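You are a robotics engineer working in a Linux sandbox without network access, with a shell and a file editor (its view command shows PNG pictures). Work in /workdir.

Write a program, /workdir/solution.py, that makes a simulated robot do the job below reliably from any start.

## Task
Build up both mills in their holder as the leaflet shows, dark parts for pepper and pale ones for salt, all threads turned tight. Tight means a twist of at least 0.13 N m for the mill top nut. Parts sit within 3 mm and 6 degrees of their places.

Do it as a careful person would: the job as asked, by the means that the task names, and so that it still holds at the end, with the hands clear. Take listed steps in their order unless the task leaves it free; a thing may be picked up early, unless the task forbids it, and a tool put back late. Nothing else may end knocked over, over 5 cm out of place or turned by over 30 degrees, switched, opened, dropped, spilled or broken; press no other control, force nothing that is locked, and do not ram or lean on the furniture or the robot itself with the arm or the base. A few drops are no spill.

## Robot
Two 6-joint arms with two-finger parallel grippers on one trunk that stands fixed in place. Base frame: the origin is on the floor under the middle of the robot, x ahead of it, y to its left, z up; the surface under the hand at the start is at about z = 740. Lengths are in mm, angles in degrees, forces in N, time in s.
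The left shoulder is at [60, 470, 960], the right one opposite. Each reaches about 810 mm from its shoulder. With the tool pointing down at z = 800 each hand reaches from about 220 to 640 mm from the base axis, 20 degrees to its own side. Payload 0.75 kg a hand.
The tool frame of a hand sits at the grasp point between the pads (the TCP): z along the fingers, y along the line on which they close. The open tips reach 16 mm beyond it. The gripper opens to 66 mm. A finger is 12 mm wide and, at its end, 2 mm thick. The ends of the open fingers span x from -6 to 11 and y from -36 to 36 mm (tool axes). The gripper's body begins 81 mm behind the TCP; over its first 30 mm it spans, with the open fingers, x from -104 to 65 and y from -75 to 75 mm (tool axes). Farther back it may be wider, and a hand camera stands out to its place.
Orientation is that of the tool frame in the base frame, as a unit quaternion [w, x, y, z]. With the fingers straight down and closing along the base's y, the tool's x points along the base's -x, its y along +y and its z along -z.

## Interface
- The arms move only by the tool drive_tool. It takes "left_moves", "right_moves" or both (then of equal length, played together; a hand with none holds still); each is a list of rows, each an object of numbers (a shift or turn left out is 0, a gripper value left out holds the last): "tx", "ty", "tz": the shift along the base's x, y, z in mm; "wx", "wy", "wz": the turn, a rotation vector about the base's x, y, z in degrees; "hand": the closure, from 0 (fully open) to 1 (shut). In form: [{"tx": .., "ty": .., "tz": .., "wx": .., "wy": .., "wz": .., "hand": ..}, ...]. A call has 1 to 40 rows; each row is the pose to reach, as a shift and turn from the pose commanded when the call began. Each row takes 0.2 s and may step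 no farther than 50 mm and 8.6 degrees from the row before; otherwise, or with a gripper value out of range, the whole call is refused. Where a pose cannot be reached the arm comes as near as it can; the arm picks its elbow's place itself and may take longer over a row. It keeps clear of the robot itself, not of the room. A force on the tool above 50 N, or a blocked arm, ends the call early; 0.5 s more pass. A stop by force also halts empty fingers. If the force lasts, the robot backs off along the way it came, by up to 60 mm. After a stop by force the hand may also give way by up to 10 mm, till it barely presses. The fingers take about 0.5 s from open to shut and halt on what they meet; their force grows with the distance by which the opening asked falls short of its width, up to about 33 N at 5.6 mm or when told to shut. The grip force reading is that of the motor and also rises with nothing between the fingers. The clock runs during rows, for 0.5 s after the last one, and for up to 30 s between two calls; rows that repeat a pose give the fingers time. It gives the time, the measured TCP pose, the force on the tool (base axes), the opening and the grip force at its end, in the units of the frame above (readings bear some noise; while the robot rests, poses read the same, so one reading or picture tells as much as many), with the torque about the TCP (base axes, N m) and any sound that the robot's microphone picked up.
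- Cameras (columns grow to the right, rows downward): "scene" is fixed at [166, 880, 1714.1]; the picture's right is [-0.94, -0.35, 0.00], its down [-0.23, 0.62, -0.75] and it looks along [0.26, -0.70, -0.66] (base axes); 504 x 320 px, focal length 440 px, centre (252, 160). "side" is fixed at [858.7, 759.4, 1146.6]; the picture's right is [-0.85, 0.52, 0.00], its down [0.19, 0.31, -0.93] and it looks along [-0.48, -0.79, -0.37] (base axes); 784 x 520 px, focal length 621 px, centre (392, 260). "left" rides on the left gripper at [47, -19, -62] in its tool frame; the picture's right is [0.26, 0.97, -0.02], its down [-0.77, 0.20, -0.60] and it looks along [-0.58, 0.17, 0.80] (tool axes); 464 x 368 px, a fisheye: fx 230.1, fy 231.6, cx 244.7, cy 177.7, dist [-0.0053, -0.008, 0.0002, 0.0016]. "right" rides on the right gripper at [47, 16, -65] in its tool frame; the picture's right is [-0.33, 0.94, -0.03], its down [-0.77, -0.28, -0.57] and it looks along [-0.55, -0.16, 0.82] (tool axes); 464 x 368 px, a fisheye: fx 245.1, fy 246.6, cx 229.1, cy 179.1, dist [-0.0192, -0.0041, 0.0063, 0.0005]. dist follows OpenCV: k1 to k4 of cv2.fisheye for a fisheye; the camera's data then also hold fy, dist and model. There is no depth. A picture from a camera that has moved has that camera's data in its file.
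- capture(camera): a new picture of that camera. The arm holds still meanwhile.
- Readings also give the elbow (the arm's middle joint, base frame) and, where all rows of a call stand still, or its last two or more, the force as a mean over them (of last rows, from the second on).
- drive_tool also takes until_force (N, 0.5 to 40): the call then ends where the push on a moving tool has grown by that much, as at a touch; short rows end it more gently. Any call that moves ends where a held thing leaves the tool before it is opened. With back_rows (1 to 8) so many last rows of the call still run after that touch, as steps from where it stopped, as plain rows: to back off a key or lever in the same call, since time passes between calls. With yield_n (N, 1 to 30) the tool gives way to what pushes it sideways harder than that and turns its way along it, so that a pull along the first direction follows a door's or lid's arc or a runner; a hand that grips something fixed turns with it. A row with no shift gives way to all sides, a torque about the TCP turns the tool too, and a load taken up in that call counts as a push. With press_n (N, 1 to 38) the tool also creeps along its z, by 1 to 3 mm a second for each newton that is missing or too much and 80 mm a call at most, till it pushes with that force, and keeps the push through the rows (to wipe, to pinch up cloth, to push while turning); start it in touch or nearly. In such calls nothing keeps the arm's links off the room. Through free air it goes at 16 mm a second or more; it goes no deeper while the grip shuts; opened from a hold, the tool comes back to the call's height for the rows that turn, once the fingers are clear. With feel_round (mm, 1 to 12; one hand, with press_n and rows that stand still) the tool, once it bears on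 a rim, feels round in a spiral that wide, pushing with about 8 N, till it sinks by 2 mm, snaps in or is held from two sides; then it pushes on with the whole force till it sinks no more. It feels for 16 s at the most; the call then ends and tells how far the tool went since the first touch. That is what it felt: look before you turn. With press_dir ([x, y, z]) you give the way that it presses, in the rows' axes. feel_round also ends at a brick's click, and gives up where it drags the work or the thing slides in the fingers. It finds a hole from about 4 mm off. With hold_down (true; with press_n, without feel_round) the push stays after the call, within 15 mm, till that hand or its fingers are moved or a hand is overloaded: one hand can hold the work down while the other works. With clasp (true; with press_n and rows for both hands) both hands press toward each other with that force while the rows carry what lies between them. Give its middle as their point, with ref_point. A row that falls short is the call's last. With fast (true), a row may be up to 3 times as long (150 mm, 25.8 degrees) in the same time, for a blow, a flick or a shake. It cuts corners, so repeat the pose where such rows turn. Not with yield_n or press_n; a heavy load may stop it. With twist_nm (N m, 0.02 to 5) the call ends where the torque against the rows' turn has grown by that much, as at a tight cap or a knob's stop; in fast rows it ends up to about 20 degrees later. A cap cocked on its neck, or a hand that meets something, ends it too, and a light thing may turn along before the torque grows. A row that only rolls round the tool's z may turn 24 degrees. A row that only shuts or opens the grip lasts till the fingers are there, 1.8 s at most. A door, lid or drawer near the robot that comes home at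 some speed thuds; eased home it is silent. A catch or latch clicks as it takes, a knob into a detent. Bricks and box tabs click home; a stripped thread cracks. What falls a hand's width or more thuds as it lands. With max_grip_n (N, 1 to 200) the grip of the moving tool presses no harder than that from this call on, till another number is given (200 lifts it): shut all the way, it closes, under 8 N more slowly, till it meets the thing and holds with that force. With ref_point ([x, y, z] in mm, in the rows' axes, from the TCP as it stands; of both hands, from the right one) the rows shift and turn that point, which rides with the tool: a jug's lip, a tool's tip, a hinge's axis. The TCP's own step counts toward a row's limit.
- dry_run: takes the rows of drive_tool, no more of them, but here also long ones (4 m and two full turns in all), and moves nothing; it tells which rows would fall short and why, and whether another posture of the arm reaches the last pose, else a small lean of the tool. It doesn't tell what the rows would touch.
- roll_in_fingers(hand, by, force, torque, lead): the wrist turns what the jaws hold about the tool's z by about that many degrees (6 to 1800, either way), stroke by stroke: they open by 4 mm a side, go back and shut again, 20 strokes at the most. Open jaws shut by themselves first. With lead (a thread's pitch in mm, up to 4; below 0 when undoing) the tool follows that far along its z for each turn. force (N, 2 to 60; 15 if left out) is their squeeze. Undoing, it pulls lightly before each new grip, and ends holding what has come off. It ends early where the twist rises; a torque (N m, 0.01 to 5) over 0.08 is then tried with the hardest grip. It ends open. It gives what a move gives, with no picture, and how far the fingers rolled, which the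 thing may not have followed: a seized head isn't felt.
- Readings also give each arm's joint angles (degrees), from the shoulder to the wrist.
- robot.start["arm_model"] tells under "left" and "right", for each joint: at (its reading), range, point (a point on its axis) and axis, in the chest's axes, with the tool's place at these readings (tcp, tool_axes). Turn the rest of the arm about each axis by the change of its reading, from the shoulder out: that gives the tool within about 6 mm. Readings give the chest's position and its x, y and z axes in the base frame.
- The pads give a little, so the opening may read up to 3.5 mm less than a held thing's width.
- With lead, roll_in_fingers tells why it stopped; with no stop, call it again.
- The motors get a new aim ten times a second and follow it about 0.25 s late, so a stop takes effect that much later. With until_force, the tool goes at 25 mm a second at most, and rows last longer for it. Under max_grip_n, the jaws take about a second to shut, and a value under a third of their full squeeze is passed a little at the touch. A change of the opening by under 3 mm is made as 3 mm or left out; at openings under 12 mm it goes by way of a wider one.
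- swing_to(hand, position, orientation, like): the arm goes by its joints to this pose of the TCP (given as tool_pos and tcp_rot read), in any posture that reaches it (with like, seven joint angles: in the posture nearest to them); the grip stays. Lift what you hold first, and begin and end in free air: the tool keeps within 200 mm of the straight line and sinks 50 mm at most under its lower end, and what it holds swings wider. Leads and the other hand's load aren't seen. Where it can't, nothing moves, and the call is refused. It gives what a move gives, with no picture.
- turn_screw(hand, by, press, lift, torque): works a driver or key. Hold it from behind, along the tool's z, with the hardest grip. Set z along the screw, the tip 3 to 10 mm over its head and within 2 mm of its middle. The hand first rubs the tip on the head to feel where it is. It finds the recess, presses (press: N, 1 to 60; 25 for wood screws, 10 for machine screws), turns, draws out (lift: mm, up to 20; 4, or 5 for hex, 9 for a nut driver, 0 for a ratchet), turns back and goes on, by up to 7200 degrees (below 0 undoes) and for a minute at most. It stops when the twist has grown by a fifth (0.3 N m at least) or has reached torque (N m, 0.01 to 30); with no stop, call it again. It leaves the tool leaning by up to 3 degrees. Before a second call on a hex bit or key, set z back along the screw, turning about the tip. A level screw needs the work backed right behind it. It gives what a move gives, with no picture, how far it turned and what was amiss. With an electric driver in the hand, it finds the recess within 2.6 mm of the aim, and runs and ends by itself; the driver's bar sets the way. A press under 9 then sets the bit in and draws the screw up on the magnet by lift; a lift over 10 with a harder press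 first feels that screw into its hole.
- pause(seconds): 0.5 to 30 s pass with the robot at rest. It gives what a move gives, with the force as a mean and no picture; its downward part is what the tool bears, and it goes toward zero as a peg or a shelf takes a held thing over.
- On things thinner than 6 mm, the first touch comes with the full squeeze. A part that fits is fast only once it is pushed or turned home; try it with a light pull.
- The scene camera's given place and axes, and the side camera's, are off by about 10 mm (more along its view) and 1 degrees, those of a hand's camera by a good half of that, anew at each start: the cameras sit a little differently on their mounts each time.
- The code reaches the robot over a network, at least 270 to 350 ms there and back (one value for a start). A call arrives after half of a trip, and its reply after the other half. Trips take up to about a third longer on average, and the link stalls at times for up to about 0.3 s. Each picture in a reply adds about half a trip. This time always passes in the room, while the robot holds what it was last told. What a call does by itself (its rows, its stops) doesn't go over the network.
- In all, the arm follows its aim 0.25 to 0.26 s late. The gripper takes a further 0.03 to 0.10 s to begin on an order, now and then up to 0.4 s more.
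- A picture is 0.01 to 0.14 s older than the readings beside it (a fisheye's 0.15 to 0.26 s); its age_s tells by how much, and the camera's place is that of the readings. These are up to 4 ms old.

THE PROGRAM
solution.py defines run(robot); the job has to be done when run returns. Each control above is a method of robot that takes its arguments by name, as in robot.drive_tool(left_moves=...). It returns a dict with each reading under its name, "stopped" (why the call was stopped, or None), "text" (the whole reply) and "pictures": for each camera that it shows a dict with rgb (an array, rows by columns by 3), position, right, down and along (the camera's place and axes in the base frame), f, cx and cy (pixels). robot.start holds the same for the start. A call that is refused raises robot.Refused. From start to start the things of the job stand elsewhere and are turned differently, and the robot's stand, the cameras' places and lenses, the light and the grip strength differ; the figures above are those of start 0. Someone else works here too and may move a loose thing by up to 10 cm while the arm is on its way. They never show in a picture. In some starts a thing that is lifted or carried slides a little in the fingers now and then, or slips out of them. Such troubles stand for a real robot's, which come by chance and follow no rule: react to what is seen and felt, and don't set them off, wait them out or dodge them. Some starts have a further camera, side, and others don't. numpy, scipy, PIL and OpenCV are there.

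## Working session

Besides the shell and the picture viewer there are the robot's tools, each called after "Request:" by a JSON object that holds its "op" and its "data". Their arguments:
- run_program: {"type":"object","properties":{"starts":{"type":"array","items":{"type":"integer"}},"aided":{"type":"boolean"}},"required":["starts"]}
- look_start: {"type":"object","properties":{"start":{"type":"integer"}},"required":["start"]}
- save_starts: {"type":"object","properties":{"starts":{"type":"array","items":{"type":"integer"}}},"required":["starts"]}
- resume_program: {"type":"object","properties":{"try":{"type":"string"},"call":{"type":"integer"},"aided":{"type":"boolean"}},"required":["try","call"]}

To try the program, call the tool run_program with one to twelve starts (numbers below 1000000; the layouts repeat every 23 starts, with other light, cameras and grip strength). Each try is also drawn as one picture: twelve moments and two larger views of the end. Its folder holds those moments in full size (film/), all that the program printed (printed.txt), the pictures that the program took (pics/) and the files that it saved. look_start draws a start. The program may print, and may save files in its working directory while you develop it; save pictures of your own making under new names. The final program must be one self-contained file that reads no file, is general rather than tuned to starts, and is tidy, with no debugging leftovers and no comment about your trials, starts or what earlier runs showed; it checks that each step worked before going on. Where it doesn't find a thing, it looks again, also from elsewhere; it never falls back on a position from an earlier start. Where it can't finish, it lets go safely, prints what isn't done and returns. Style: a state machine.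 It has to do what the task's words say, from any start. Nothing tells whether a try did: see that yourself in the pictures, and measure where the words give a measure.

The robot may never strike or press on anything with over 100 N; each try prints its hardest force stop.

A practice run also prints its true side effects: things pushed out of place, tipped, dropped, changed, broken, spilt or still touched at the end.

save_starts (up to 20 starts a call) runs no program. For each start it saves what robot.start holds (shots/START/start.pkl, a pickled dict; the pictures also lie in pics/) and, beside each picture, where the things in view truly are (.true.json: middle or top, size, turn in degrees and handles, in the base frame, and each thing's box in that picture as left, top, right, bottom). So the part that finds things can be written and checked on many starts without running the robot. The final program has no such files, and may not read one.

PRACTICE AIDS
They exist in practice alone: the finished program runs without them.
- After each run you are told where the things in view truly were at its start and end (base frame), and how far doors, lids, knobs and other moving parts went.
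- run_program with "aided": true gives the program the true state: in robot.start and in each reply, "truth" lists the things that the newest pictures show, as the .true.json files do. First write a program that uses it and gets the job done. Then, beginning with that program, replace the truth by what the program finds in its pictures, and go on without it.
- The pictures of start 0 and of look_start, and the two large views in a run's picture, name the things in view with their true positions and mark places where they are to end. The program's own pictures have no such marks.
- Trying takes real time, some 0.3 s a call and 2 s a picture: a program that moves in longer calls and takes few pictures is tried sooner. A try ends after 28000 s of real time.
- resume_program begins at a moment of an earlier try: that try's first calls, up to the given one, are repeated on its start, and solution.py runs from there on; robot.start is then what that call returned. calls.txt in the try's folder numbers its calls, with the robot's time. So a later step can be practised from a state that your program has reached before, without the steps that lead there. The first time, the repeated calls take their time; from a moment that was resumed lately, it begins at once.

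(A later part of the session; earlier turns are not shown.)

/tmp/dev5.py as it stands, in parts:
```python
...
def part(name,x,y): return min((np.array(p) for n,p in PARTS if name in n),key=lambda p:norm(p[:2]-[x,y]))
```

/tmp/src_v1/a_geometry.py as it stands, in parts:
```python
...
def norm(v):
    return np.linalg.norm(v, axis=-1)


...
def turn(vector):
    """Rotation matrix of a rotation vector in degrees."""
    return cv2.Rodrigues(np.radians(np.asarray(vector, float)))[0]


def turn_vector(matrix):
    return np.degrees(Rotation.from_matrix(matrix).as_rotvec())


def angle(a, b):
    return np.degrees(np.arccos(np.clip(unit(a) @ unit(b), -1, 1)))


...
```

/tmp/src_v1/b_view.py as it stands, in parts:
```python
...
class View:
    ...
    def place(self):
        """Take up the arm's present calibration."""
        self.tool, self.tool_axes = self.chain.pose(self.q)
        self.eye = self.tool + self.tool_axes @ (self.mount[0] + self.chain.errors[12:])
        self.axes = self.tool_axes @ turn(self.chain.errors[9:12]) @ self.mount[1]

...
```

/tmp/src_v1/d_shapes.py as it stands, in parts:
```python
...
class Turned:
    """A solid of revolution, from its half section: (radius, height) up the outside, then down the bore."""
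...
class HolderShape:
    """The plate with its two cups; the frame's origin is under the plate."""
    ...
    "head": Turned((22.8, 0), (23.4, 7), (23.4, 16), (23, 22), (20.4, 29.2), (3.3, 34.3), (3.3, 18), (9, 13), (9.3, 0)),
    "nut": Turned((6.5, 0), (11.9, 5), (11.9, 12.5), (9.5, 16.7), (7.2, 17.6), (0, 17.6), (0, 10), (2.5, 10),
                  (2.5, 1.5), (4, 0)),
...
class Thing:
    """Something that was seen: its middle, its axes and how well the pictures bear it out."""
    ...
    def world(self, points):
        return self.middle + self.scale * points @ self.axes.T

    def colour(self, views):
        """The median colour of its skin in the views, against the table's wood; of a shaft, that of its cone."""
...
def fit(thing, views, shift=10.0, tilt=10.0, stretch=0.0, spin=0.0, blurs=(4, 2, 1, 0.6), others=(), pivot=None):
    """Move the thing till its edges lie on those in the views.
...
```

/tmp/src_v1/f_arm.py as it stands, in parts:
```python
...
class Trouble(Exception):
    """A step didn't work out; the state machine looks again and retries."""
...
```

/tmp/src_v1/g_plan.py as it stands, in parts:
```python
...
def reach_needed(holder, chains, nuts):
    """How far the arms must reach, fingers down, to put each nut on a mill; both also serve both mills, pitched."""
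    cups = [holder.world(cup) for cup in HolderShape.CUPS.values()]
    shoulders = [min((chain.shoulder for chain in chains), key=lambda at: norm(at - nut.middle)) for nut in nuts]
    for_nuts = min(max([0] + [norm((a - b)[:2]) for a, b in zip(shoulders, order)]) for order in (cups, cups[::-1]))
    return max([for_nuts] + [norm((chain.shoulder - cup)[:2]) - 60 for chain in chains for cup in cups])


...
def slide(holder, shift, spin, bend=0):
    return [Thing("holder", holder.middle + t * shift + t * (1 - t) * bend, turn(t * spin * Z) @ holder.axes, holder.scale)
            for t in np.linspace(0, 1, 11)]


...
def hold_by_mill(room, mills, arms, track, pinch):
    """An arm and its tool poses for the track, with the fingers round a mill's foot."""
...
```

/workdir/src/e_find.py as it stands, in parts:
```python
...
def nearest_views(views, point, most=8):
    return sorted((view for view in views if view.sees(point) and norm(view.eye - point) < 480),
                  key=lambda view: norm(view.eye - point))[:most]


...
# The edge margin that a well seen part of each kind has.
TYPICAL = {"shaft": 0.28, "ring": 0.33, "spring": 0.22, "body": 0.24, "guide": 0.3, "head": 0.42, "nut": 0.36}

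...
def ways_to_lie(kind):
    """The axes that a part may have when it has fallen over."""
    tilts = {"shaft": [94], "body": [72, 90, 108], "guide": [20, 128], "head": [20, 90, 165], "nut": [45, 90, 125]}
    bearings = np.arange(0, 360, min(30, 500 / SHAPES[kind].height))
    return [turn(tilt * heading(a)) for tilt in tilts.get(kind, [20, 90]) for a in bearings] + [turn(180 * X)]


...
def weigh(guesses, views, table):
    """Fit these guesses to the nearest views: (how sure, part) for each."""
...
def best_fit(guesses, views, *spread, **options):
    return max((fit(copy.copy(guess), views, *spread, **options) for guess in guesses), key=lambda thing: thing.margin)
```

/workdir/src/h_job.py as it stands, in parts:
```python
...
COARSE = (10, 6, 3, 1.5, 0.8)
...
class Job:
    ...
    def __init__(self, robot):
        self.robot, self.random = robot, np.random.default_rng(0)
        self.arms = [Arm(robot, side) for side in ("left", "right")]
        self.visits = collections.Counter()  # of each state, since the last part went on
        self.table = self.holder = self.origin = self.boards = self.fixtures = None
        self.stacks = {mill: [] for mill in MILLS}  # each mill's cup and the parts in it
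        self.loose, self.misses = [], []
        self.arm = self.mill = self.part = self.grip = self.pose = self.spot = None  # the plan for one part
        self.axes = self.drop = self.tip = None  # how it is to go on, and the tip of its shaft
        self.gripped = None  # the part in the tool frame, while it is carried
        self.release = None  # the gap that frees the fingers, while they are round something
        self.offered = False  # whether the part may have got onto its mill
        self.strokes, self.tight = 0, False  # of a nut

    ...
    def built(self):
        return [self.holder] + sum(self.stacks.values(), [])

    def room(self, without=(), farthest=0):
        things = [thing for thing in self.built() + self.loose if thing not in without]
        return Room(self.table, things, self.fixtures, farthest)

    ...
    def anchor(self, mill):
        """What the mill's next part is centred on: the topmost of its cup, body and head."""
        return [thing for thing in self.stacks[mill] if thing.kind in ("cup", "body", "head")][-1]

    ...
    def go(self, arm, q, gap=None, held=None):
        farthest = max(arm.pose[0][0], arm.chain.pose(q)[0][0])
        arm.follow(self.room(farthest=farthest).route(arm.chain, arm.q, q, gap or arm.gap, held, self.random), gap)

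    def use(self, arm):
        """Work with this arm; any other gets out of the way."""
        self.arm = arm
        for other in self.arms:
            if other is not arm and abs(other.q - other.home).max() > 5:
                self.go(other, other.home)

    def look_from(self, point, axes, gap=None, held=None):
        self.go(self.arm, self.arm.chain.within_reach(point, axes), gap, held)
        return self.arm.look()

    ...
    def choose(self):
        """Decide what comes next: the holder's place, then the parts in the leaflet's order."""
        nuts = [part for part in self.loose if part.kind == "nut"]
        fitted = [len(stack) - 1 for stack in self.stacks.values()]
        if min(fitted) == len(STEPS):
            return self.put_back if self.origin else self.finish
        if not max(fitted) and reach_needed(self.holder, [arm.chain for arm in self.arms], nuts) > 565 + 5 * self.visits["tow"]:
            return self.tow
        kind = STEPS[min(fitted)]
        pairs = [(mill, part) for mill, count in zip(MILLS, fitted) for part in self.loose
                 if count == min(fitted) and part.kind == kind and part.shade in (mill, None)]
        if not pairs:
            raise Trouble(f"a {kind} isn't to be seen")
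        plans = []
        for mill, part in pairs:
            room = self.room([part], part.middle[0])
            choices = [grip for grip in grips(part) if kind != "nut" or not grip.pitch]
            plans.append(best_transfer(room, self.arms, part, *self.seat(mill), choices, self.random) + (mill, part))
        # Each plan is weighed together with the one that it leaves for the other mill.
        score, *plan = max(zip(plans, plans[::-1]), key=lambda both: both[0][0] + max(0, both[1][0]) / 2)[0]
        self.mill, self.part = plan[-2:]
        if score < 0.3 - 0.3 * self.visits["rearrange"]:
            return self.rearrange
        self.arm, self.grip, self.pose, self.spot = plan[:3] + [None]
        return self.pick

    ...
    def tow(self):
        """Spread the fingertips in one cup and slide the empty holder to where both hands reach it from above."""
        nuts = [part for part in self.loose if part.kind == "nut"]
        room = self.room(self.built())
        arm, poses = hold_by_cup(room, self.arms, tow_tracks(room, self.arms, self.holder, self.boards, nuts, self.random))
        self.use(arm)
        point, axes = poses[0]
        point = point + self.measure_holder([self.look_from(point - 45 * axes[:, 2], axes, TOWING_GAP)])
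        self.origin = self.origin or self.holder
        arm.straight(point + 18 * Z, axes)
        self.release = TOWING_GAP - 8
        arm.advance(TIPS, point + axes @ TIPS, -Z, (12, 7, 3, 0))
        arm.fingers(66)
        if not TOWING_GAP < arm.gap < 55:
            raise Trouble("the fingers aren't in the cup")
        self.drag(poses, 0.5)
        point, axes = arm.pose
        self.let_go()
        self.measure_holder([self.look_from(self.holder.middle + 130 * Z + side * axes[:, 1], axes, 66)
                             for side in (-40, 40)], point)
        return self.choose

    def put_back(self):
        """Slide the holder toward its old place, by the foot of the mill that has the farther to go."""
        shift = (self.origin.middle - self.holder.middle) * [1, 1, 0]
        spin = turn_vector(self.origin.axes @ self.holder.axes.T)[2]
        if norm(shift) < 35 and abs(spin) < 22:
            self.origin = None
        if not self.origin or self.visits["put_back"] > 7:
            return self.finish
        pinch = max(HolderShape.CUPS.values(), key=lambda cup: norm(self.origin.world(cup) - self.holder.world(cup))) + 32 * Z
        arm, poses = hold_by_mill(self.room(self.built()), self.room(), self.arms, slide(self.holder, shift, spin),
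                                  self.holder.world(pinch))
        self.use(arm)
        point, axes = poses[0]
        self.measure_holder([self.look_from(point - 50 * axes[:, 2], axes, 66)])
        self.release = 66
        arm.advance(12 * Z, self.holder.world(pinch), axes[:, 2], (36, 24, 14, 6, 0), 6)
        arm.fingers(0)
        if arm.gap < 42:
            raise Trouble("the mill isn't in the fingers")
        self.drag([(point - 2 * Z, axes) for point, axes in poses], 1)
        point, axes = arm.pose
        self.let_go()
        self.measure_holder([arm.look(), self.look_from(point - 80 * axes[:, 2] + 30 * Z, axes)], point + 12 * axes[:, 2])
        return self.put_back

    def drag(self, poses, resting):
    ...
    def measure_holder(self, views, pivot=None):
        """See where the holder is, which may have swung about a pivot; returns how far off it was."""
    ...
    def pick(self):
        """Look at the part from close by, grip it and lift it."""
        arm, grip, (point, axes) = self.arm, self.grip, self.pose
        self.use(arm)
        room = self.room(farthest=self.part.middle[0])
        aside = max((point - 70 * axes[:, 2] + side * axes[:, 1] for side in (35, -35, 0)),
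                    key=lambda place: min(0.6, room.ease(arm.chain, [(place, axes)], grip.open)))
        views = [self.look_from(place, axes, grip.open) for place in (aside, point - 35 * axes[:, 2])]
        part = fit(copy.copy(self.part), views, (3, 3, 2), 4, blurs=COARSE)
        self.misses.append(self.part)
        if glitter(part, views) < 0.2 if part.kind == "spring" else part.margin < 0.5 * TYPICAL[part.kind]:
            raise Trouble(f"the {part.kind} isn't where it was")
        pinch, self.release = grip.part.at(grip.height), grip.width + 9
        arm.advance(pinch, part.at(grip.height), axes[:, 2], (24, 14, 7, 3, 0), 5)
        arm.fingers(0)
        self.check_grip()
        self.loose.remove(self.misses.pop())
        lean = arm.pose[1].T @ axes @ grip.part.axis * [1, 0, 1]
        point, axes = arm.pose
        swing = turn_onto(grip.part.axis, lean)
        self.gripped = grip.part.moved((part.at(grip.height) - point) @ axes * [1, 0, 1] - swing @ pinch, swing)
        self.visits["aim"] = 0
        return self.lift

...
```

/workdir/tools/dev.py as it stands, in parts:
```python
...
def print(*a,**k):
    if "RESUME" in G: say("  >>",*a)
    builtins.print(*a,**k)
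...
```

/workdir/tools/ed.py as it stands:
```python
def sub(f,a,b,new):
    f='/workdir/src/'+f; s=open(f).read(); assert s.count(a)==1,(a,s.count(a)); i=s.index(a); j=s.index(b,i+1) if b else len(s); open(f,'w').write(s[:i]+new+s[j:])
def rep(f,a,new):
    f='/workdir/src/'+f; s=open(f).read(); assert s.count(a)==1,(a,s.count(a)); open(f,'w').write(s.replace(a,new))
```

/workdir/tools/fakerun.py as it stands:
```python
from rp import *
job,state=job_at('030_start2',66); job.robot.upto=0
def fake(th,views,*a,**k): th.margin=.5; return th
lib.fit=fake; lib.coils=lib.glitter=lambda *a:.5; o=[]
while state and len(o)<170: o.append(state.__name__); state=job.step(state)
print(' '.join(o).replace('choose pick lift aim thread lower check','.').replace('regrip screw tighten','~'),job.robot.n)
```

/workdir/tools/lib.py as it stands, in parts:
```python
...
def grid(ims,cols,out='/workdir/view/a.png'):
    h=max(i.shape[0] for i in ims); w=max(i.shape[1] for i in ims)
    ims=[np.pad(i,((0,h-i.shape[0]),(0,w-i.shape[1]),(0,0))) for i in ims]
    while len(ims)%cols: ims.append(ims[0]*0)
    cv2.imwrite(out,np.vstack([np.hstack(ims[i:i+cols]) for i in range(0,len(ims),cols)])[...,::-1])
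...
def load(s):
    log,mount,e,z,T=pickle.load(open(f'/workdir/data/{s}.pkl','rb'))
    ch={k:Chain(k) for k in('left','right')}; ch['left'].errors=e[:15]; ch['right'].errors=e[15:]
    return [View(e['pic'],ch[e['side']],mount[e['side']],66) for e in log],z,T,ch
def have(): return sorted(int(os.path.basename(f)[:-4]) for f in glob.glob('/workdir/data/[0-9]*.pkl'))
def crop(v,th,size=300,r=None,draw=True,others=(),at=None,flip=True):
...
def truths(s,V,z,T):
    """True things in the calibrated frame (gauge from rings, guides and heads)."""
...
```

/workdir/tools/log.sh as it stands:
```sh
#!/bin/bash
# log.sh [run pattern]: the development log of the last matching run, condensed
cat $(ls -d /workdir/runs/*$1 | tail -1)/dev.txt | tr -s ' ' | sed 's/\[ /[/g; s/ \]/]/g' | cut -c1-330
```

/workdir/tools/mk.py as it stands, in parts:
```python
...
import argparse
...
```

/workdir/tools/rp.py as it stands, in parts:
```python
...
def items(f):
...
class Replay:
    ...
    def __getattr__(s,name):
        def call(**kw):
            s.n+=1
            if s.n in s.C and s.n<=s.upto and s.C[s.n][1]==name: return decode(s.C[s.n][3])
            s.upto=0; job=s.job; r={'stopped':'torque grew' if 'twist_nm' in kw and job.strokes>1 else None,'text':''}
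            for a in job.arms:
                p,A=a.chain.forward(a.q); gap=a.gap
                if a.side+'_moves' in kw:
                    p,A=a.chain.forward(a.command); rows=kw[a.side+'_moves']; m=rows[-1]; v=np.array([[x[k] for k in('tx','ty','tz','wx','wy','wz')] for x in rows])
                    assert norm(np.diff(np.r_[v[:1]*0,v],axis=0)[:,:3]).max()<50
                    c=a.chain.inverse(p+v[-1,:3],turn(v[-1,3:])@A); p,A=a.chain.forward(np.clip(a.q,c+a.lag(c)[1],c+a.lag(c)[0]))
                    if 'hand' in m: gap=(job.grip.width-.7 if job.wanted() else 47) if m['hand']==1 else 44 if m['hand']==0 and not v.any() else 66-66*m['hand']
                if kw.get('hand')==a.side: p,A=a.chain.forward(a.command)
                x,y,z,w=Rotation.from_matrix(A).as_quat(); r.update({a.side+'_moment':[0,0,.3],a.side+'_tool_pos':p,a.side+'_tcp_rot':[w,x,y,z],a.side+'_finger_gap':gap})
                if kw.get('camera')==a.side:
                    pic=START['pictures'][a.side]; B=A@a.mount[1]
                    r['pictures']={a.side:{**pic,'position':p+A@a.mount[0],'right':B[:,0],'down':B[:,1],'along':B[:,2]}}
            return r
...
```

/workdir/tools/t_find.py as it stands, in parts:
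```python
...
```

View /workdir/view/a.png

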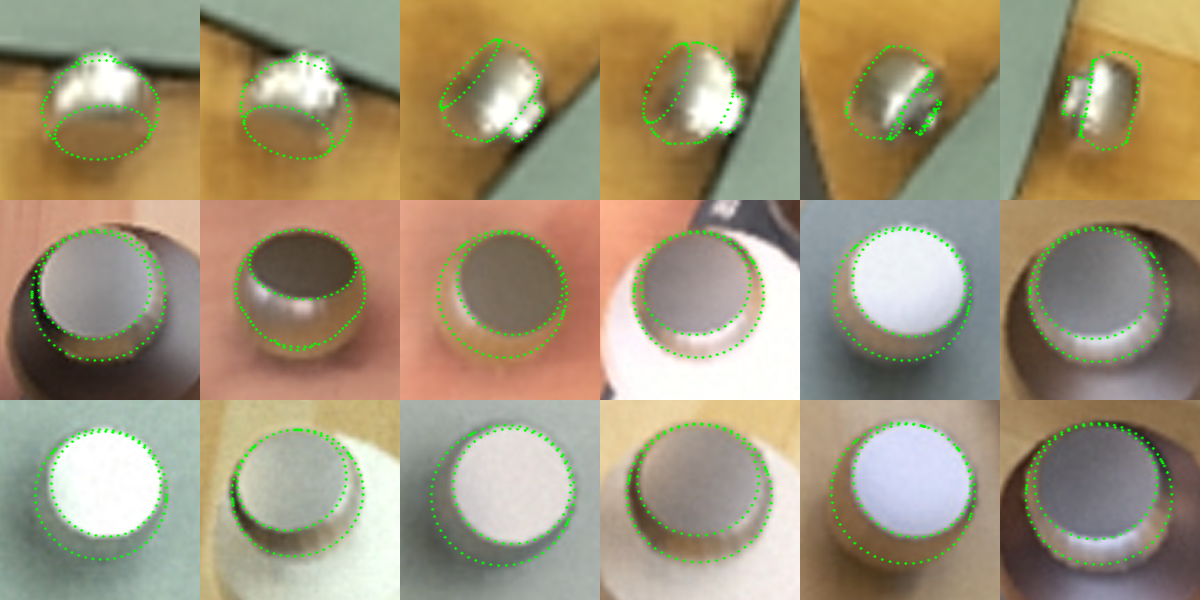

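```bash
cd /workdir/tools && for s in 1 2 3; do ./log.sh 030_start$s | grep -E ' (pick|check) (nut|head) ' | cut -c1-130; ./log.sh 030_start$s | grep -A1 ' thread 1[23]' | grep adv | rev | cut -c1-70 | rev; done
```

```text
 fit 562 pick head [495.4 -323.1 773.2] moved [-0.9 1.1 2.2] tilt 1.1 m 0.52 true-fit [6.6 1.1 -2.2] tilt 0
 fit 598 check head [389.6 -52.8 886.9] moved [0. -0. 0.1] tilt 0.5 m 0.36 true-fit [4.4 0.8 -1.9] tilt 0
 fit 598 check head [389.6 -52.8 887.] moved [0. -0. -3.9] tilt 0.6 m 0.36 true-fit [4.4 0.8 -2.] tilt 0
 fit 604 pick head [375.8 336.3 764.3] moved [0.3 0.6 0.6] tilt 1.0 m 0.57 true-fit [2.2 0.7 -0.3] tilt 0
 fit 641 check head [287.3 -30.6 884.7] moved [-0.1 0.1 0.] tilt 1.1 m 0.45 true-fit [4.7 0.6 0.3] tilt 0
 fit 641 check head [287.3 -30.5 884.7] moved [-0.1 0.1 -3.9] tilt 1.3 m 0.46 true-fit [4.7 0.5 0.3] tilt 0
 fit 646 pick nut [453.9 101.7 762.7] moved [-0.5 0.4 0.1] tilt 1.7 m 0.33 true-fit [3.1 1.3 0.3] tilt 0
 fit 733 check nut [287.2 -31.2 911.6] moved [-1.3 0.7 0.1] tilt 1.1 m 0.29 true-fit [4.8 1.2 0.4] tilt 0
 fit 733 check nut [287.2 -31.1 912.3] moved [-1.2 0.8 -3.2] tilt 3.3 m 0.30 true-fit [4.8 1.1 -0.3] tilt 0
 fit 740 pick nut [687.2 -414.2 754.6] moved [0.5 0.4 -0.6] tilt 0.9 m 0.56 true-fit [4.8 3.2 0.4] tilt 0
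 fit 762 pick nut [446.8 -423.3 755.2] moved [-1.1 0.6 -0.2] tilt 2.3 m 0.34 true-fit [5.2 1.3 -0.2] tilt 0
 fit 864 check nut [389.9 -52.7 912.9] moved [-1.1 0.4 -0.3] tilt 0.6 m 0.31 true-fit [4.1 1.7 -0.9] tilt 0
 fit 864 check nut [389. -52.9 911.] moved [-2. 0.2 -6.2] tilt 3.0 m 0.37 true-fit [5. 1.9 1.] tilt 0
 fit 541 pick head [636.2 -385.9 774.7] moved [-0.5 0. -0.1] tilt 0.8 m 0.53 true-fit [1.8 -2.1 0.3] tilt 0
 fit 578 check head [357.5 -36.5 891.8] moved [0.1 0.1 -0.] tilt 1.2 m 0.38 true-fit [2.5 -1.5 1.2] tilt 0
 fit 578 check head [357.5 -36.6 891.9] moved [0. -0. -4.] tilt 1.7 m 0.39 true-fit [2.5 -1.4 1.1] tilt 0
 fit 585 pick head [489. 210.2 775.7] moved [1.1 0.3 1.5] tilt 0.8 m 0.47 true-fit [2. -1.2 -0.7] tilt 0
 fit 621 check head [283.9 42.2 894.2] moved [0. 0. 0.1] tilt 0.3 m 0.29 true-fit [1.1 -1.2 -1.2] tilt 0
 fit 621 check head [284.1 42.3 894.5] moved [0.2 0.2 -3.6] tilt 1.8 m 0.29 true-fit [0.9 -1.3 -1.5] tilt 0
 fit 627 pick nut [443.9 -248.6 765.5] moved [0.4 0.5 -1.] tilt 1.7 m 0.39 true-fit [1.1 -1.4 0.5] tilt 0
 fit 701 check nut [356.2 -38.2 917.9] moved [-0.3 -1.1 0.1] tilt 1.1 m 0.39 true-fit [2.8 -1.8 3.1] tilt 0
 fit 701 check nut [356.4 -38.2 918.5] moved [-0.1 -1. -3.2] tilt 1.5 m 0.40 true-fit [2.6 -1.8 2.5] tilt 0
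 fit 708 pick nut [588.6 230.1 765.] moved [0.1 0.3 0.3] tilt 1.4 m 0.36 true-fit [2.4 -2.1 1.] tilt 0
 fit 779 check nut [341.5 69.6 921.] moved [-1.3 -0. -0.2] tilt 0.5 m 0.31 true-fit [1.5 -0.6 0.] tilt 0
 fit 779 check nut [341.2 70.7 919.1] moved [-1.7 1.2 -6.1] tilt 4.0 m 0.36 true-fit [1.8 -1.7 1.9] tilt 0
 fit 654 pick head [504.3 -398.3 755.7] moved [1.9 -0.3 1.2] tilt 0.7 m 0.49 true-fit [1.7 6.3 -0.7] tilt 0
 fit 691 check head [346.1 22.1 871.4] moved [0. 0. -0.1] tilt 0.4 m 0.34 true-fit [-0.1 2.9 0.6] tilt 0
 fit 691 check head [346.1 22.1 871.4] moved [0. 0. -4.] tilt 0.6 m 0.34 true-fit [-0.1 2.9 0.6] tilt 0
 fit 698 pick head [387.8 264. 752.9] moved [1.4 -1. -0.1] tilt 13.9 m 0.57 true-fit [-5.8 4. 0.1] tilt 14
 fit 735 check head [274.5 -58.6 873.7] moved [0. 0.1 0.1] tilt 0.9 m 0.48 true-fit [-1.5 2.6 -1.7] tilt 0
 fit 735 check head [274.5 -58.6 873.7] moved [0. 0.2 -3.8] tilt 1.1 m 0.48 true-fit [-1.5 2.6 -1.7] tilt 0
 fit 740 pick nut [481. 162.6 746.2] moved [0. -0.8 0.8] tilt 2.0 m 0.43 true-fit [-3. 5.4 0.8] tilt 0
 fit 811 check nut [346.5 22.4 901.] moved [-0.3 0.6 -0.3] tilt 0.7 m 0.33 true-fit [-1.5 3.6 -2.] tilt 0
 fit 811 check nut [346.3 23.1 899.6] moved [-0.5 1.4 -5.6] tilt 4.1 m 0.40 true-fit [-1.3 2.9 -0.6] tilt 0
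 fit 817 pick nut [377.7 -459.3 738.4] moved [0.1 -0.1 -0.3] tilt 1.3 m 0.47 true-fit [4.3 4.3 0.6] tilt 0
 fit 889 check nut [273. -59.3 897.5] moved [-0.2 -0.1 0.] tilt 0.4 m 0.40 true-fit [-0. 4.3 1.5] tilt 0
 fit 889 check nut [273.1 -59.4 897.7] moved [-0.2 -0.2 -3.8] tilt 1.2 m 0.42 true-fit [-0.1 4.4 1.3] tilt 0bash: rev: command not found
bash: rev: command not found
bash: rev: command not found
bash: rev: command not found
bash: rev: command not found
bash: rev: command not found
```

```bash
cd /workdir/tools && python3 - <<'E'
from ed import *
sub('d_shapes.py','    "nut": Turned(','}\nDRUMS','''    "nut": Turned((4.7, 0), (4.7, 3.7), (9.6, 3.7), (11.3, 6.6), (11.8, 10), (11.3, 13.4), (9.5, 16.7), (0, 17.6),
                  (0, 10), (2.5, 10), (2.5, 0)),
''')
rep('e_find.py','"nut": [45, 90, 125]','"nut": [40, 85]')
rep('h_job.py','''        self.misses.append(self.part)
''','''        if part.kind != "spring" and self.visits["pick"] < 8:
            ways = [np.eye(3)] + ways_to_lie(part.kind) if part.margin < 0.7 * TYPICAL[part.kind] else []
            other = best_fit([Thing(part.kind, part.middle, way, part.scale) for way in ways + [part.axes @ turn(180 * X)]],
                             views, 3, 8, blurs=COARSE)
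            if other.margin > max(part.margin + 0.05, 0.6 * TYPICAL[part.kind]) and angle(other.axis, part.axis) > 10:
                self.part.middle, self.part.axes = other.middle, other.axes
                return self.choose
        self.misses.append(self.part)
''')
rep('h_job.py','''        """Look at the part from close by, grip it and lift it."""''','''        """Look at the part from close by and grip it; if it turns out to lie another way, plan anew."""''')
rep('h_job.py','''        self.table = self.holder = self.origin = self.boards = self.fixtures = None
''','''        self.table = self.holder = self.boards = self.fixtures = None
        self.origin = self.workplace = None  # the holder as it stood at first, and as the building began
''')
rep('h_job.py','''        if not max(fitted) and reach_needed(self.holder, [arm.chain for arm in self.arms], nuts) > 565 + 5 * self.visits["tow"]:
            return self.tow
''','''        if not max(fitted):
            self.workplace = self.holder
            if reach_needed(self.holder, [arm.chain for arm in self.arms], nuts) > 565 + 5 * self.visits["tow"]:
                return self.tow
''')
rep('h_job.py','''            return self.rearrange
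        self.arm, self.grip, self.pose, self.spot''','''            strayed = norm(self.workplace.world(HolderShape.CUPS[self.mill]) - self.stacks[self.mill][0].middle) > 12
            return self.fetch if strayed and self.visits["fetch"] < 2 else self.rearrange
        self.arm, self.grip, self.pose, self.spot''')
sub('h_job.py','    def put_back(self):','        self.use(arm)\n        point, axes = poses[0]\n        self.measure_holder([self.look_from(point - 50','''    def fetch(self):
        """Slide a holder that has strayed back to where the building began."""
        self.origin = self.origin or self.workplace
        self.slide_to(self.workplace)
        return self.choose

    def put_back(self):
        """Slide the holder back to its old place."""
        if norm(self.origin.middle - self.holder.middle) < 35 and angle(self.origin.axes[:, 0], self.holder.axes[:, 0]) < 22:
            self.origin = None
        if not self.origin or self.visits["put_back"] > 7:
            return self.finish
        self.slide_to(self.origin)
        return self.put_back

    def slide_to(self, goal):
        """Slide the holder toward the goal, by the foot of the mill that has the farther to go."""
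        track = slide(self.holder, (goal.middle - self.holder.middle) * [1, 1, 0], turn_vector(goal.axes @ self.holder.axes.T)[2])
        cups = [cup for mill, cup in HolderShape.CUPS.items() if self.anchor(mill).kind != "cup"]
        if not cups:
            raise Trouble("there is no mill to slide the holder by")
        pinch = max(cups, key=lambda cup: norm(goal.world(cup) - self.holder.world(cup))) + 32 * Z
        arm, poses = hold_by_mill(self.room(self.built()), self.room(), self.arms, track, self.holder.world(pinch))
''')
rep('h_job.py','''point + 12 * axes[:, 2])
        return self.put_back
''','''point + 12 * axes[:, 2])
''')
E
export OMP_NUM_THREADS=1; (python3 t_find.py 8 17 0 1 > /tmp/f1 &  python3 fakerun.py >/tmp/f2; python3 t_find.py 2 3 >>/tmp/f2;  wait); cat /tmp/f1 /tmp/f2
```

```text
8 14 H [ 0.4 -0.8  1. ] -0.5 -0.004 0.26 t 32 
      body salt 1.44 [-0.6  0.  -0.8] tilt 90/90 axis -14 salt mill body -104.0 
      nut None 0.43 [ 0.3 -2.5 -1.2] tilt 35/83 axis 108 mill top nut -17.0
17 14 H [-0.4 -0.2  0.1] 0.1 -0.001 0.29 t 19 
      nut None 0.41 [108.1 -10.9 -72.5] tilt 113/0 axis 175 salt grinder shaft -146.0
0 14 H [ 0.2  0.9 -0.2] -0.2 0.0 0.32 t 14
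1 14 H [-0.2  0.   0.1] -0.0 0.002 0.39 t 14
pepper nut: tight at 0.30 N m
fetch: the mill isn't in the fingers
fetch: the mill isn't in the fingers
choose tow choose pick lift aim lower check choose pick lift aim lower check . . . . . . . . . . choose pick lift aim thread screw ~ ~ ~ ~ ~ check choose fetch recover start survey choose fetch recover start survey choose rearrange pick lift put_aside choose rearrange pick lift put_aside choose rearrange pick lift put_aside choose rearrange pick lift put_aside choose rearrange pick lift put_aside choose rearrange pick lift put_aside choose rearrange pick lift put_aside choose rearrange pick lift put_aside choose rearrange pick lift put_aside choose rearrange pick lift put_aside choose rearrange pick lift 1093
2 14 H [0.6 0.6 0.5] -0.4 -0.004 0.35 t 16
3 14 H [ 0.4 -1.2 -0.3] -0.6 0.004 0.35 t 14
```

```bash
cd /workdir/tools && ./py <<'E'
ims=[]
for s in have():
  V,z,T,ch=load(s); TT,k=truths(s,V,z,T)
  for t in TT:
    if t[0]=='nut' and t[3]<10:
        near=nearest_views(V,t[2]); (sure,b),=weigh([Thing('nut',t[2],np.eye(3),k)],V,z)
        top=copy.copy(b); top.buried=15; top.middle=t[2].copy(); fit(top,near,2,0,blurs=(2,1,.6))
        print(s,len(near),round(np.mean([norm(v.eye-t[2]) for v in near])),'sure %.2f m %.2f top %.2f'%(sure,b.margin,top.margin),b.middle-t[2],top.middle-t[2],b.colour(near).round(2).tolist())
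        if sure<.7: ims+=[crop(v,top,150,r=18,draw=False) for v in near]+[np.zeros((150,150,3),np.uint8)]*(8-len(near))
grid(ims,8)
E
```

```text
0 8 344 sure 0.96 m 0.35 top 0.48 [ 0.   0.6 -0.2] [0.1 0.5 0.2] [-0.06, -0.14, -0.04]
0 8 341 sure 0.65 m 0.23 top 0.39 [ 0.3  0.1 -0.7] [ 0.1 -0.1  0.2] [-0.27, -0.35, -0.05]
1 8 314 sure 0.89 m 0.32 top 0.47 [ 0.5 -0.  -1.1] [ 0.3 -0.1 -0.1] [-0.24, -0.37, 0.06]
1 6 345 sure 1.10 m 0.40 top 0.51 [ 0.6 -0.2  0.5] [ 0.6 -0.1  1. ] [-0.3, -0.11, 0.05]
2 8 336 sure 0.83 m 0.30 top 0.47 [ 1.   0.3 -1.3] [0.9 0.2 0. ] [-0.07, -0.49, -0.04]
2 8 337 sure 0.66 m 0.24 top 0.37 [0.4 0.5 1.1] [-0.   0.4  1.4] [-0.09, -0.46, -0.05]
3 8 354 sure 0.99 m 0.36 top 0.46 [ 0.7 -0.2 -0.8] [ 0.7 -0.1 -0.3] [-0.22, -0.45, -0.07]
3 7 353 sure 0.95 m 0.34 top 0.42 [-0.2  0.   1. ] [-0.4 -0.1  1.3] [-0.39, -0.07, -0.05]
5 8 334 sure 0.98 m 0.35 top 0.54 [ 0.7  0.1 -1.8] [ 0.6  0.1 -1. ] [-0.04, -0.54, -0.04]
5 8 351 sure 0.56 m 0.20 top 0.30 [ 0.1 -0.  -0.1] [0.  0.1 0.3] [-0.11, -0.41, -0.02]
7 8 336 sure 0.95 m 0.34 top 0.46 [ 0.5 -0.1 -1.7] [ 0.7 -0.2 -0.6] [-0.08, -0.78, -0.09]
7 6 336 sure 1.02 m 0.37 top 0.51 [ 0.   0.  -0.4] [-0.1  0.   0.4] [-0.21, -0.27, -0.06]
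8 8 346 sure 0.76 m 0.27 top 0.45 [ 0.3  0.1 -1. ] [ 0.3  0.2 -0.7] [0.1, -0.42, -0.13]
10 8 308 sure 0.75 m 0.27 top 0.37 [0.4 0.2 0.3] [0.3 0.3 1.1] [-0.18, -0.35, -0.08]
10 8 357 sure 0.87 m 0.31 top 0.42 [ 0.4 -0.1 -2.2] [ 0.4 -0.5 -1.1] [-0.34, -0.41, -0.06]
13 8 338 sure 0.99 m 0.36 top 0.45 [ 0.3 -0.1  0.7] [ 0.4 -0.1  1.3] [-0.19, -0.69, -0.14]
13 8 346 sure 0.74 m 0.30 top 0.37 [-0.4  0.1 -1.1] [-0.4  0.3 -0.6] [-0.09, -0.5, -0.18]
16 8 344 sure 0.81 m 0.29 top 0.44 [ 0.5  1.2 -0.9] [ 0.6  0.8 -0.6] [-0.07, -0.49, 0.06]
16 8 335 sure 0.98 m 0.35 top 0.54 [-0.3 -0.   0. ] [-0.4  0.1  0.5] [-0.4, -0.5, 0.04]
17 8 330 sure 0.84 m 0.30 top 0.51 [ 0.7  0.5 -0.6] [ 0.8  0.5 -0.5] [0.06, -0.27, -0.07]
17 5 365 sure 0.35 m 0.12 top 0.20 [ 0.5 -0.2  0.6] [0.2 0.1 1. ] [-0.27, -0.44, -0.06]
19 8 333 sure 0.86 m 0.31 top 0.42 [0.6 0.7 0.1] [0.6 0.6 0.5] [0.1, -0.26, -0.12]
19 8 345 sure 0.63 m 0.23 top 0.38 [ 0.4  0.4 -1.1] [ 0.2 -0.1 -0. ] [-0.26, -0.45, -0.12]
```

View /workdir/view/a.png

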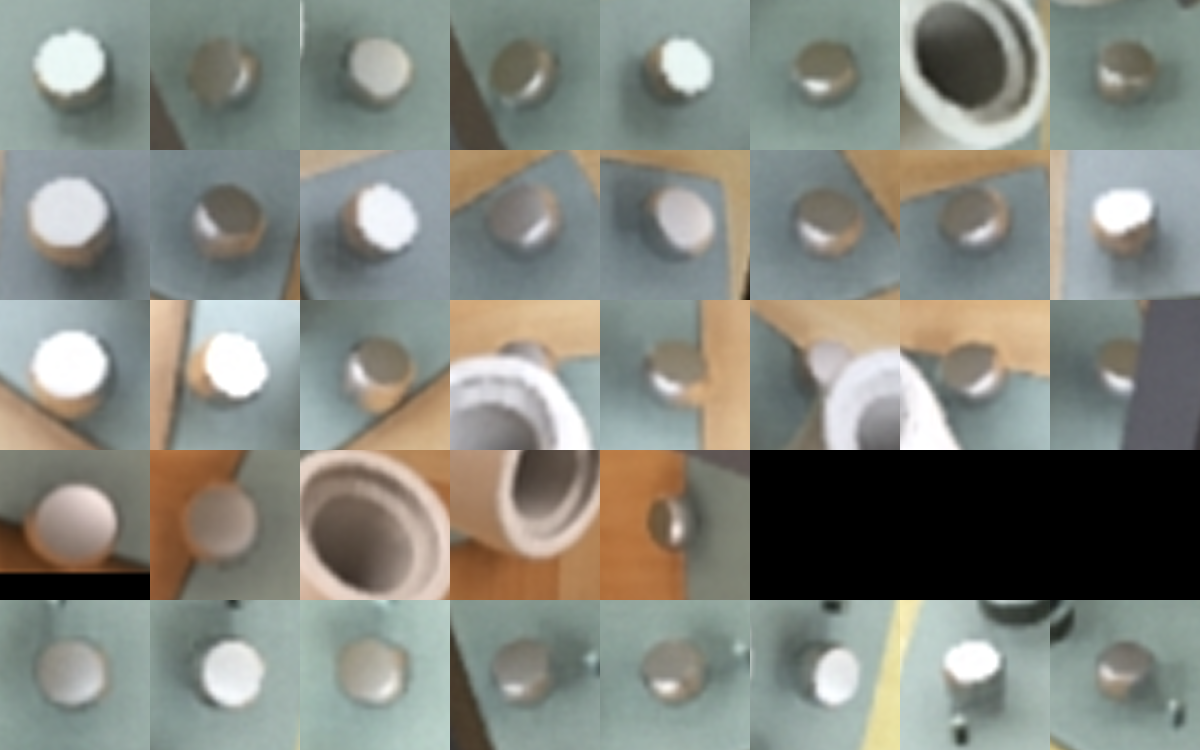

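```bash
cd /workdir/tools && python3 - <<'E'
from ed import *
rep('e_find.py','"nut": 0.36}','"nut": 0.33}')
E
sed -i 's/job.grip.width-.7 if job.wanted() else 47/job.grip.width-.7 if job.release!=66 else 47/' rp.py; export OMP_NUM_THREADS=1; python3 fakerun.py | cut -c1-900; rm -rf /tmp/src_v2; cp -r ../src /tmp/src_v2; python3 mk.py -s 'count>260 or job.visits["recover"]>3'
```

```text
pepper nut: tight at 0.30 N m
salt nut: tight at 0.30 N m
put_back: no way to slide the holder
pepper mill: built up and tight
salt mill: built up and tight
not done: the holder is still 40 mm from its old place
choose tow choose pick lift aim lower check choose pick lift aim lower check . . . . . . . . . . choose pick lift aim thread screw ~ ~ ~ ~ ~ check choose fetch choose pick lift aim thread screw ~ ~ ~ ~ ~ check choose put_back put_back put_back put_back put_back put_back put_back recover start survey choose put_back finish 953
```

Request:
{"op": "run_program", "data": {"starts": [23,7,8,10,13,16,17,19,27,38,6,9], "aided": true}}

```text
start 23: the simulator could not run this start; take another

start 7: the simulator could not run this start; take another

start 8: the simulator could not run this start; take another

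start 10: the simulator could not run this start; take another

start 13: the simulator could not run this start; take another

start 16: the simulator could not run this start; take another

start 17: the simulator could not run this start; take another

start 19: the simulator could not run this start; take another

start 27: the program did not end by itself; ended at 111 s after 66 calls; force stops 0; side effects: none; picture: runs/031_start27/film.png
truly, at the start (base frame, mm): mill holder middle [554.0, -89.0, 754.0], turned -114.0 degrees; pepper grinder shaft middle [588.0, 81.0, 823.0], turned 38.0 degrees; pepper grinder ring middle [546.0, 102.0, 755.0], turned -108.0 degrees; mill spring middle [468.0, 160.0, 761.0], turned 168.0 degrees; pepper mill body middle [607.0, 255.0, 798.0], turned 127.0 degrees; shaft guide middle [399.0, 327.0, 748.0], turned -157.0 degrees; pepper mill head middle [397.0, 129.0, 763.0], turned 29.0 degrees; salt grinder shaft middle [607.0, -260.0, 823.0], turned 55.0 degrees; salt grinder ring middle [423.0, -379.0, 755.0], turned -23.0 degrees; mill spring middle [544.0, -240.0, 761.0], turned -76.0 degrees; salt mill body middle [341.0, -231.0, 764.0], turned -88.0 degrees; shaft guide middle [431.0, -328.0, 756.0], turned -132.0 degrees; salt mill head middle [523.0, -307.0, 765.0], turned -108.0 degrees; mill top nut middle [520.0, 202.0, 757.0], turned 134.0 degrees; mill top nut middle [644.0, -298.0, 749.0], turned 132.0 degrees; parts board middle [529.0, 161.0, 751.0], turned -102.0 degrees
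truly, at the end (base frame, mm): mill holder middle [554.0, -89.0, 754.0], turned -114.0 degrees; pepper grinder shaft middle [588.0, 81.0, 823.0], turned 38.0 degrees; pepper grinder ring middle [546.0, 102.0, 755.0], turned -108.0 degrees; mill spring middle [468.0, 160.0, 761.0], turned 168.0 degrees; pepper mill body middle [607.0, 255.0, 798.0], turned 127.0 degrees; shaft guide middle [399.0, 327.0, 748.0], turned -157.0 degrees; pepper mill head middle [397.0, 129.0, 763.0], turned 29.0 degrees; salt grinder shaft middle [607.0, -260.0, 823.0], turned 55.0 degrees; salt grinder ring middle [423.0, -379.0, 755.0], turned -23.0 degrees; mill spring middle [544.0, -240.0, 761.0], turned -76.0 degrees; salt mill body middle [341.0, -231.0, 764.0], turned -88.0 degrees; shaft guide middle [431.0, -328.0, 756.0], turned -132.0 degrees; salt mill head middle [523.0, -307.0, 765.0], turned -108.0 degrees; mill top nut middle [520.0, 202.0, 757.0], turned 134.0 degrees; mill top nut middle [644.0, -298.0, 749.0], turned 132.0 degrees; parts board middle [504.0, -335.0, 751.0], turned -102.0 degrees

start 38: the simulator could not run this start; take another

start 6: the program ran to its end; ended at 2338 s after 1276 calls; force stops 0; side effects: none; picture: runs/031_start6/film.png
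truly, at the start (base frame, mm): mill holder middle [493.0, 30.0, 761.0], turned 40.0 degrees; pepper grinder shaft middle [588.0, 205.0, 831.0], turned -49.0 degrees; pepper grinder ring middle [464.0, 432.0, 755.0], turned 127.0 degrees; mill spring middle [540.0, 323.0, 768.0], turned 103.0 degrees; pepper mill body middle [539.0, 444.0, 798.0], turned 127.0 degrees; shaft guide middle [578.0, -230.0, 763.0], turned 94.0 degrees; pepper mill head middle [560.0, -295.0, 772.0], turned -134.0 degrees; salt grinder shaft middle [615.0, -143.0, 831.0], turned -174.0 degrees; salt grinder ring middle [429.0, 184.0, 762.0], turned 76.0 degrees; mill spring middle [484.0, -142.0, 768.0], turned -131.0 degrees; salt mill body middle [646.0, -206.0, 805.0], turned -154.0 degrees; shaft guide middle [463.0, -347.0, 759.0], turned -102.0 degrees; salt mill head middle [612.0, 297.0, 772.0], turned -115.0 degrees; mill top nut middle [489.0, 182.0, 764.0], turned 175.0 degrees; mill top nut middle [462.0, -202.0, 764.0], turned 37.0 degrees; parts board middle [516.0, 276.0, 758.0], turned -93.0 degrees
truly, at the end (base frame, mm): mill holder middle [329.0, 106.0, 761.0], turned -82.0 degrees; pepper grinder shaft middle [362.0, -86.0, 769.0], turned -175.0 degrees; pepper grinder ring middle [357.0, -25.0, 770.0], turned 6.0 degrees; mill spring middle [340.0, 55.0, 796.0], turned -123.0 degrees; pepper mill body middle [361.0, -67.0, 771.0], turned 95.0 degrees; pepper mill head middle [366.0, -138.0, 771.0], turned -180.0 degrees; salt grinder shaft middle [341.0, 55.0, 838.0], turned 153.0 degrees; salt grinder ring middle [341.0, 55.0, 776.0], turned -67.0 degrees; salt mill body middle [341.0, 55.0, 819.0], turned 114.0 degrees; shaft guide middle [342.0, 54.0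, 872.0], turned 114.0 degrees; salt mill head middle [342.0, 54.0, 887.0], turned 100.0 degrees; mill top nut middle [341.0, 54.0, 913.0], turned -94.0 degrees; mill top nut middle [368.0, -168.0, 770.0], turned 6.0 degrees; parts board middle [559.0, -230.0, 758.0], turned -74.0 degrees; mill leaflet middle [816.0, 45.0, 880.0], turned -84.0 degrees; press base middle [831.0, -351.0, 867.0], turned -121.0 degrees
pick: the head isn't where it was
lift: stopped in row 5 (left hand): the held thing left the tool; the commanded pose is now the measured one
aim: the shaft isn't where it was
put_aside: the nut isn't in the fingers
aim: the shaft isn't where it was
salt nut: tight at 0.27 N m
fetch: no way to slide the holder
fetch: the mill isn't in the fingers
rearrange: the nut can't be gripped
pick: the nut isn't in the fingers
recover: stopped in row 6 (right hand): the held thing left the tool; the commanded pose is now the measured one
dev stop recover 13

start 9: the program ran to its end; ended at 921 s after 450 calls; force stops 0; side effects: none; picture: runs/031_start9/film.png
truly, at the start (base frame, mm): mill holder middle [534.0, -18.0, 764.0], turned 158.0 degrees; pepper grinder shaft middle [595.0, 180.0, 833.0], turned -36.0 degrees; pepper grinder ring middle [483.0, 381.0, 757.0], turned -1.0 degrees; mill spring middle [421.0, 185.0, 771.0], turned -104.0 degrees; pepper mill body middle [372.0, 363.0, 800.0], turned 110.0 degrees; shaft guide middle [453.0, 307.0, 765.0], turned 51.0 degrees; pepper mill head middle [471.0, 222.0, 774.0], turned 124.0 degrees; salt grinder shaft middle [622.0, -232.0, 833.0], turned 57.0 degrees; salt grinder ring middle [668.0, -380.0, 757.0], turned -178.0 degrees; mill spring middle [625.0, -303.0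, 771.0], turned 38.0 degrees; salt mill body middle [557.0, -384.0, 807.0], turned -122.0 degrees; shaft guide middle [459.0, -222.0, 765.0], turned 126.0 degrees; salt mill head middle [531.0, -300.0, 774.0], turned -175.0 degrees; mill top nut middle [427.0, 110.0, 766.0], turned -18.0 degrees; mill top nut middle [414.0, -250.0, 759.0], turned 74.0 degrees; parts board middle [507.0, 228.0, 760.0], turned -77.0 degrees
truly, at the end (base frame, mm): mill holder middle [352.0, -9.0, 764.0], turned 166.0 degrees; pepper grinder shaft middle [563.0, 41.0, 758.0], turned 151.0 degrees; pepper grinder ring middle [483.0, 381.0, 757.0], turned -1.0 degrees; mill spring middle [423.0, 184.0, 771.0], turned -104.0 degrees; pepper mill body middle [372.0, 363.0, 800.0], turned 110.0 degrees; shaft guide middle [454.0, 306.0, 765.0], turned 52.0 degrees; pepper mill head middle [472.0, 222.0, 774.0], turned 124.0 degrees; salt grinder shaft middle [239.0, 50.0, 769.0], turned -111.0 degrees; salt grinder ring middle [668.0, -380.0, 757.0], turned -178.0 degrees; mill spring middle [625.0, -303.0, 771.0], turned 38.0 degrees; salt mill body middle [557.0, -384.0, 807.0], turned -122.0 degrees; shaft guide middle [459.0, -222.0, 765.0], turned 126.0 degrees; salt mill head middle [531.0, -300.0, 774.0], turned -175.0 degrees; mill top nut middle [430.0, 110.0, 766.0], turned -18.0 degrees; mill top nut middle [414.0, -250.0, 759.0], turned 74.0 degrees; parts board middle [509.0, 228.0, 760.0], turned -76.0 degrees
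check: the shaft isn't on its mill
fetch: there is no mill to slide the holder by
fetch: there is no mill to slide the holder by
pick: the shaft isn't in the fingers
dev stop start 1
```

```bash
cd /workdir; ls -d runs/031*; for d in runs/031*; do echo $d $(ls $d | tr '\n' ' ') $(tail -1 $d/dev.txt 2>/dev/null | cut -c1-100); done; cat runs/031_start27/printed.txt; cat runs/031_start27/dev.txt; free -m
```

```text
runs/031_start10
runs/031_start13
runs/031_start16
runs/031_start17
runs/031_start19
runs/031_start23
runs/031_start27
runs/031_start38
runs/031_start6
runs/031_start7
runs/031_start8
runs/031_start9
runs/031_start10 calls.pkl dev.txt pics printed.txt solution.py states.pkl 4 5s survey 0
runs/031_start13 calls.pkl dev.txt pics printed.txt solution.py states.pkl 4 5s survey 0
runs/031_start16 calls.pkl dev.txt pics printed.txt solution.py states.pkl 4 5s survey 0
runs/031_start17 calls.pkl dev.txt pics printed.txt solution.py states.pkl 4 4s survey 0
runs/031_start19 calls.pkl dev.txt pics printed.txt solution.py states.pkl 4 5s survey 0
runs/031_start23 calls.pkl dev.txt pics printed.txt solution.py states.pkl 4 5s survey 0
runs/031_start27 calls.pkl calls.txt dev.txt film film.png pics printed.txt solution.py states.pkl 4 4s survey 0
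runs/031_start38 calls.pkl dev.txt pics printed.txt solution.py states.pkl 4 4s survey 0
runs/031_start6 calls.pkl calls.txt dev.txt film film.png pics printed.txt solution.py states.pkl 1276 3128s recover 13
runs/031_start7 calls.pkl dev.txt pics printed.txt solution.py states.pkl 4 5s survey 0
runs/031_start8 calls.pkl dev.txt pics printed.txt solution.py states.pkl 4 5s survey 0
runs/031_start9 calls.pkl calls.txt dev.txt film film.png pics printed.txt solution.py states.pkl 450 1485s start 1
0 0s start 0
4 4s survey 0
               total        used        free      shared  buff/cache   available
Mem:            3984         280        3784          13          86        3704
Swap:              0           0           0
```

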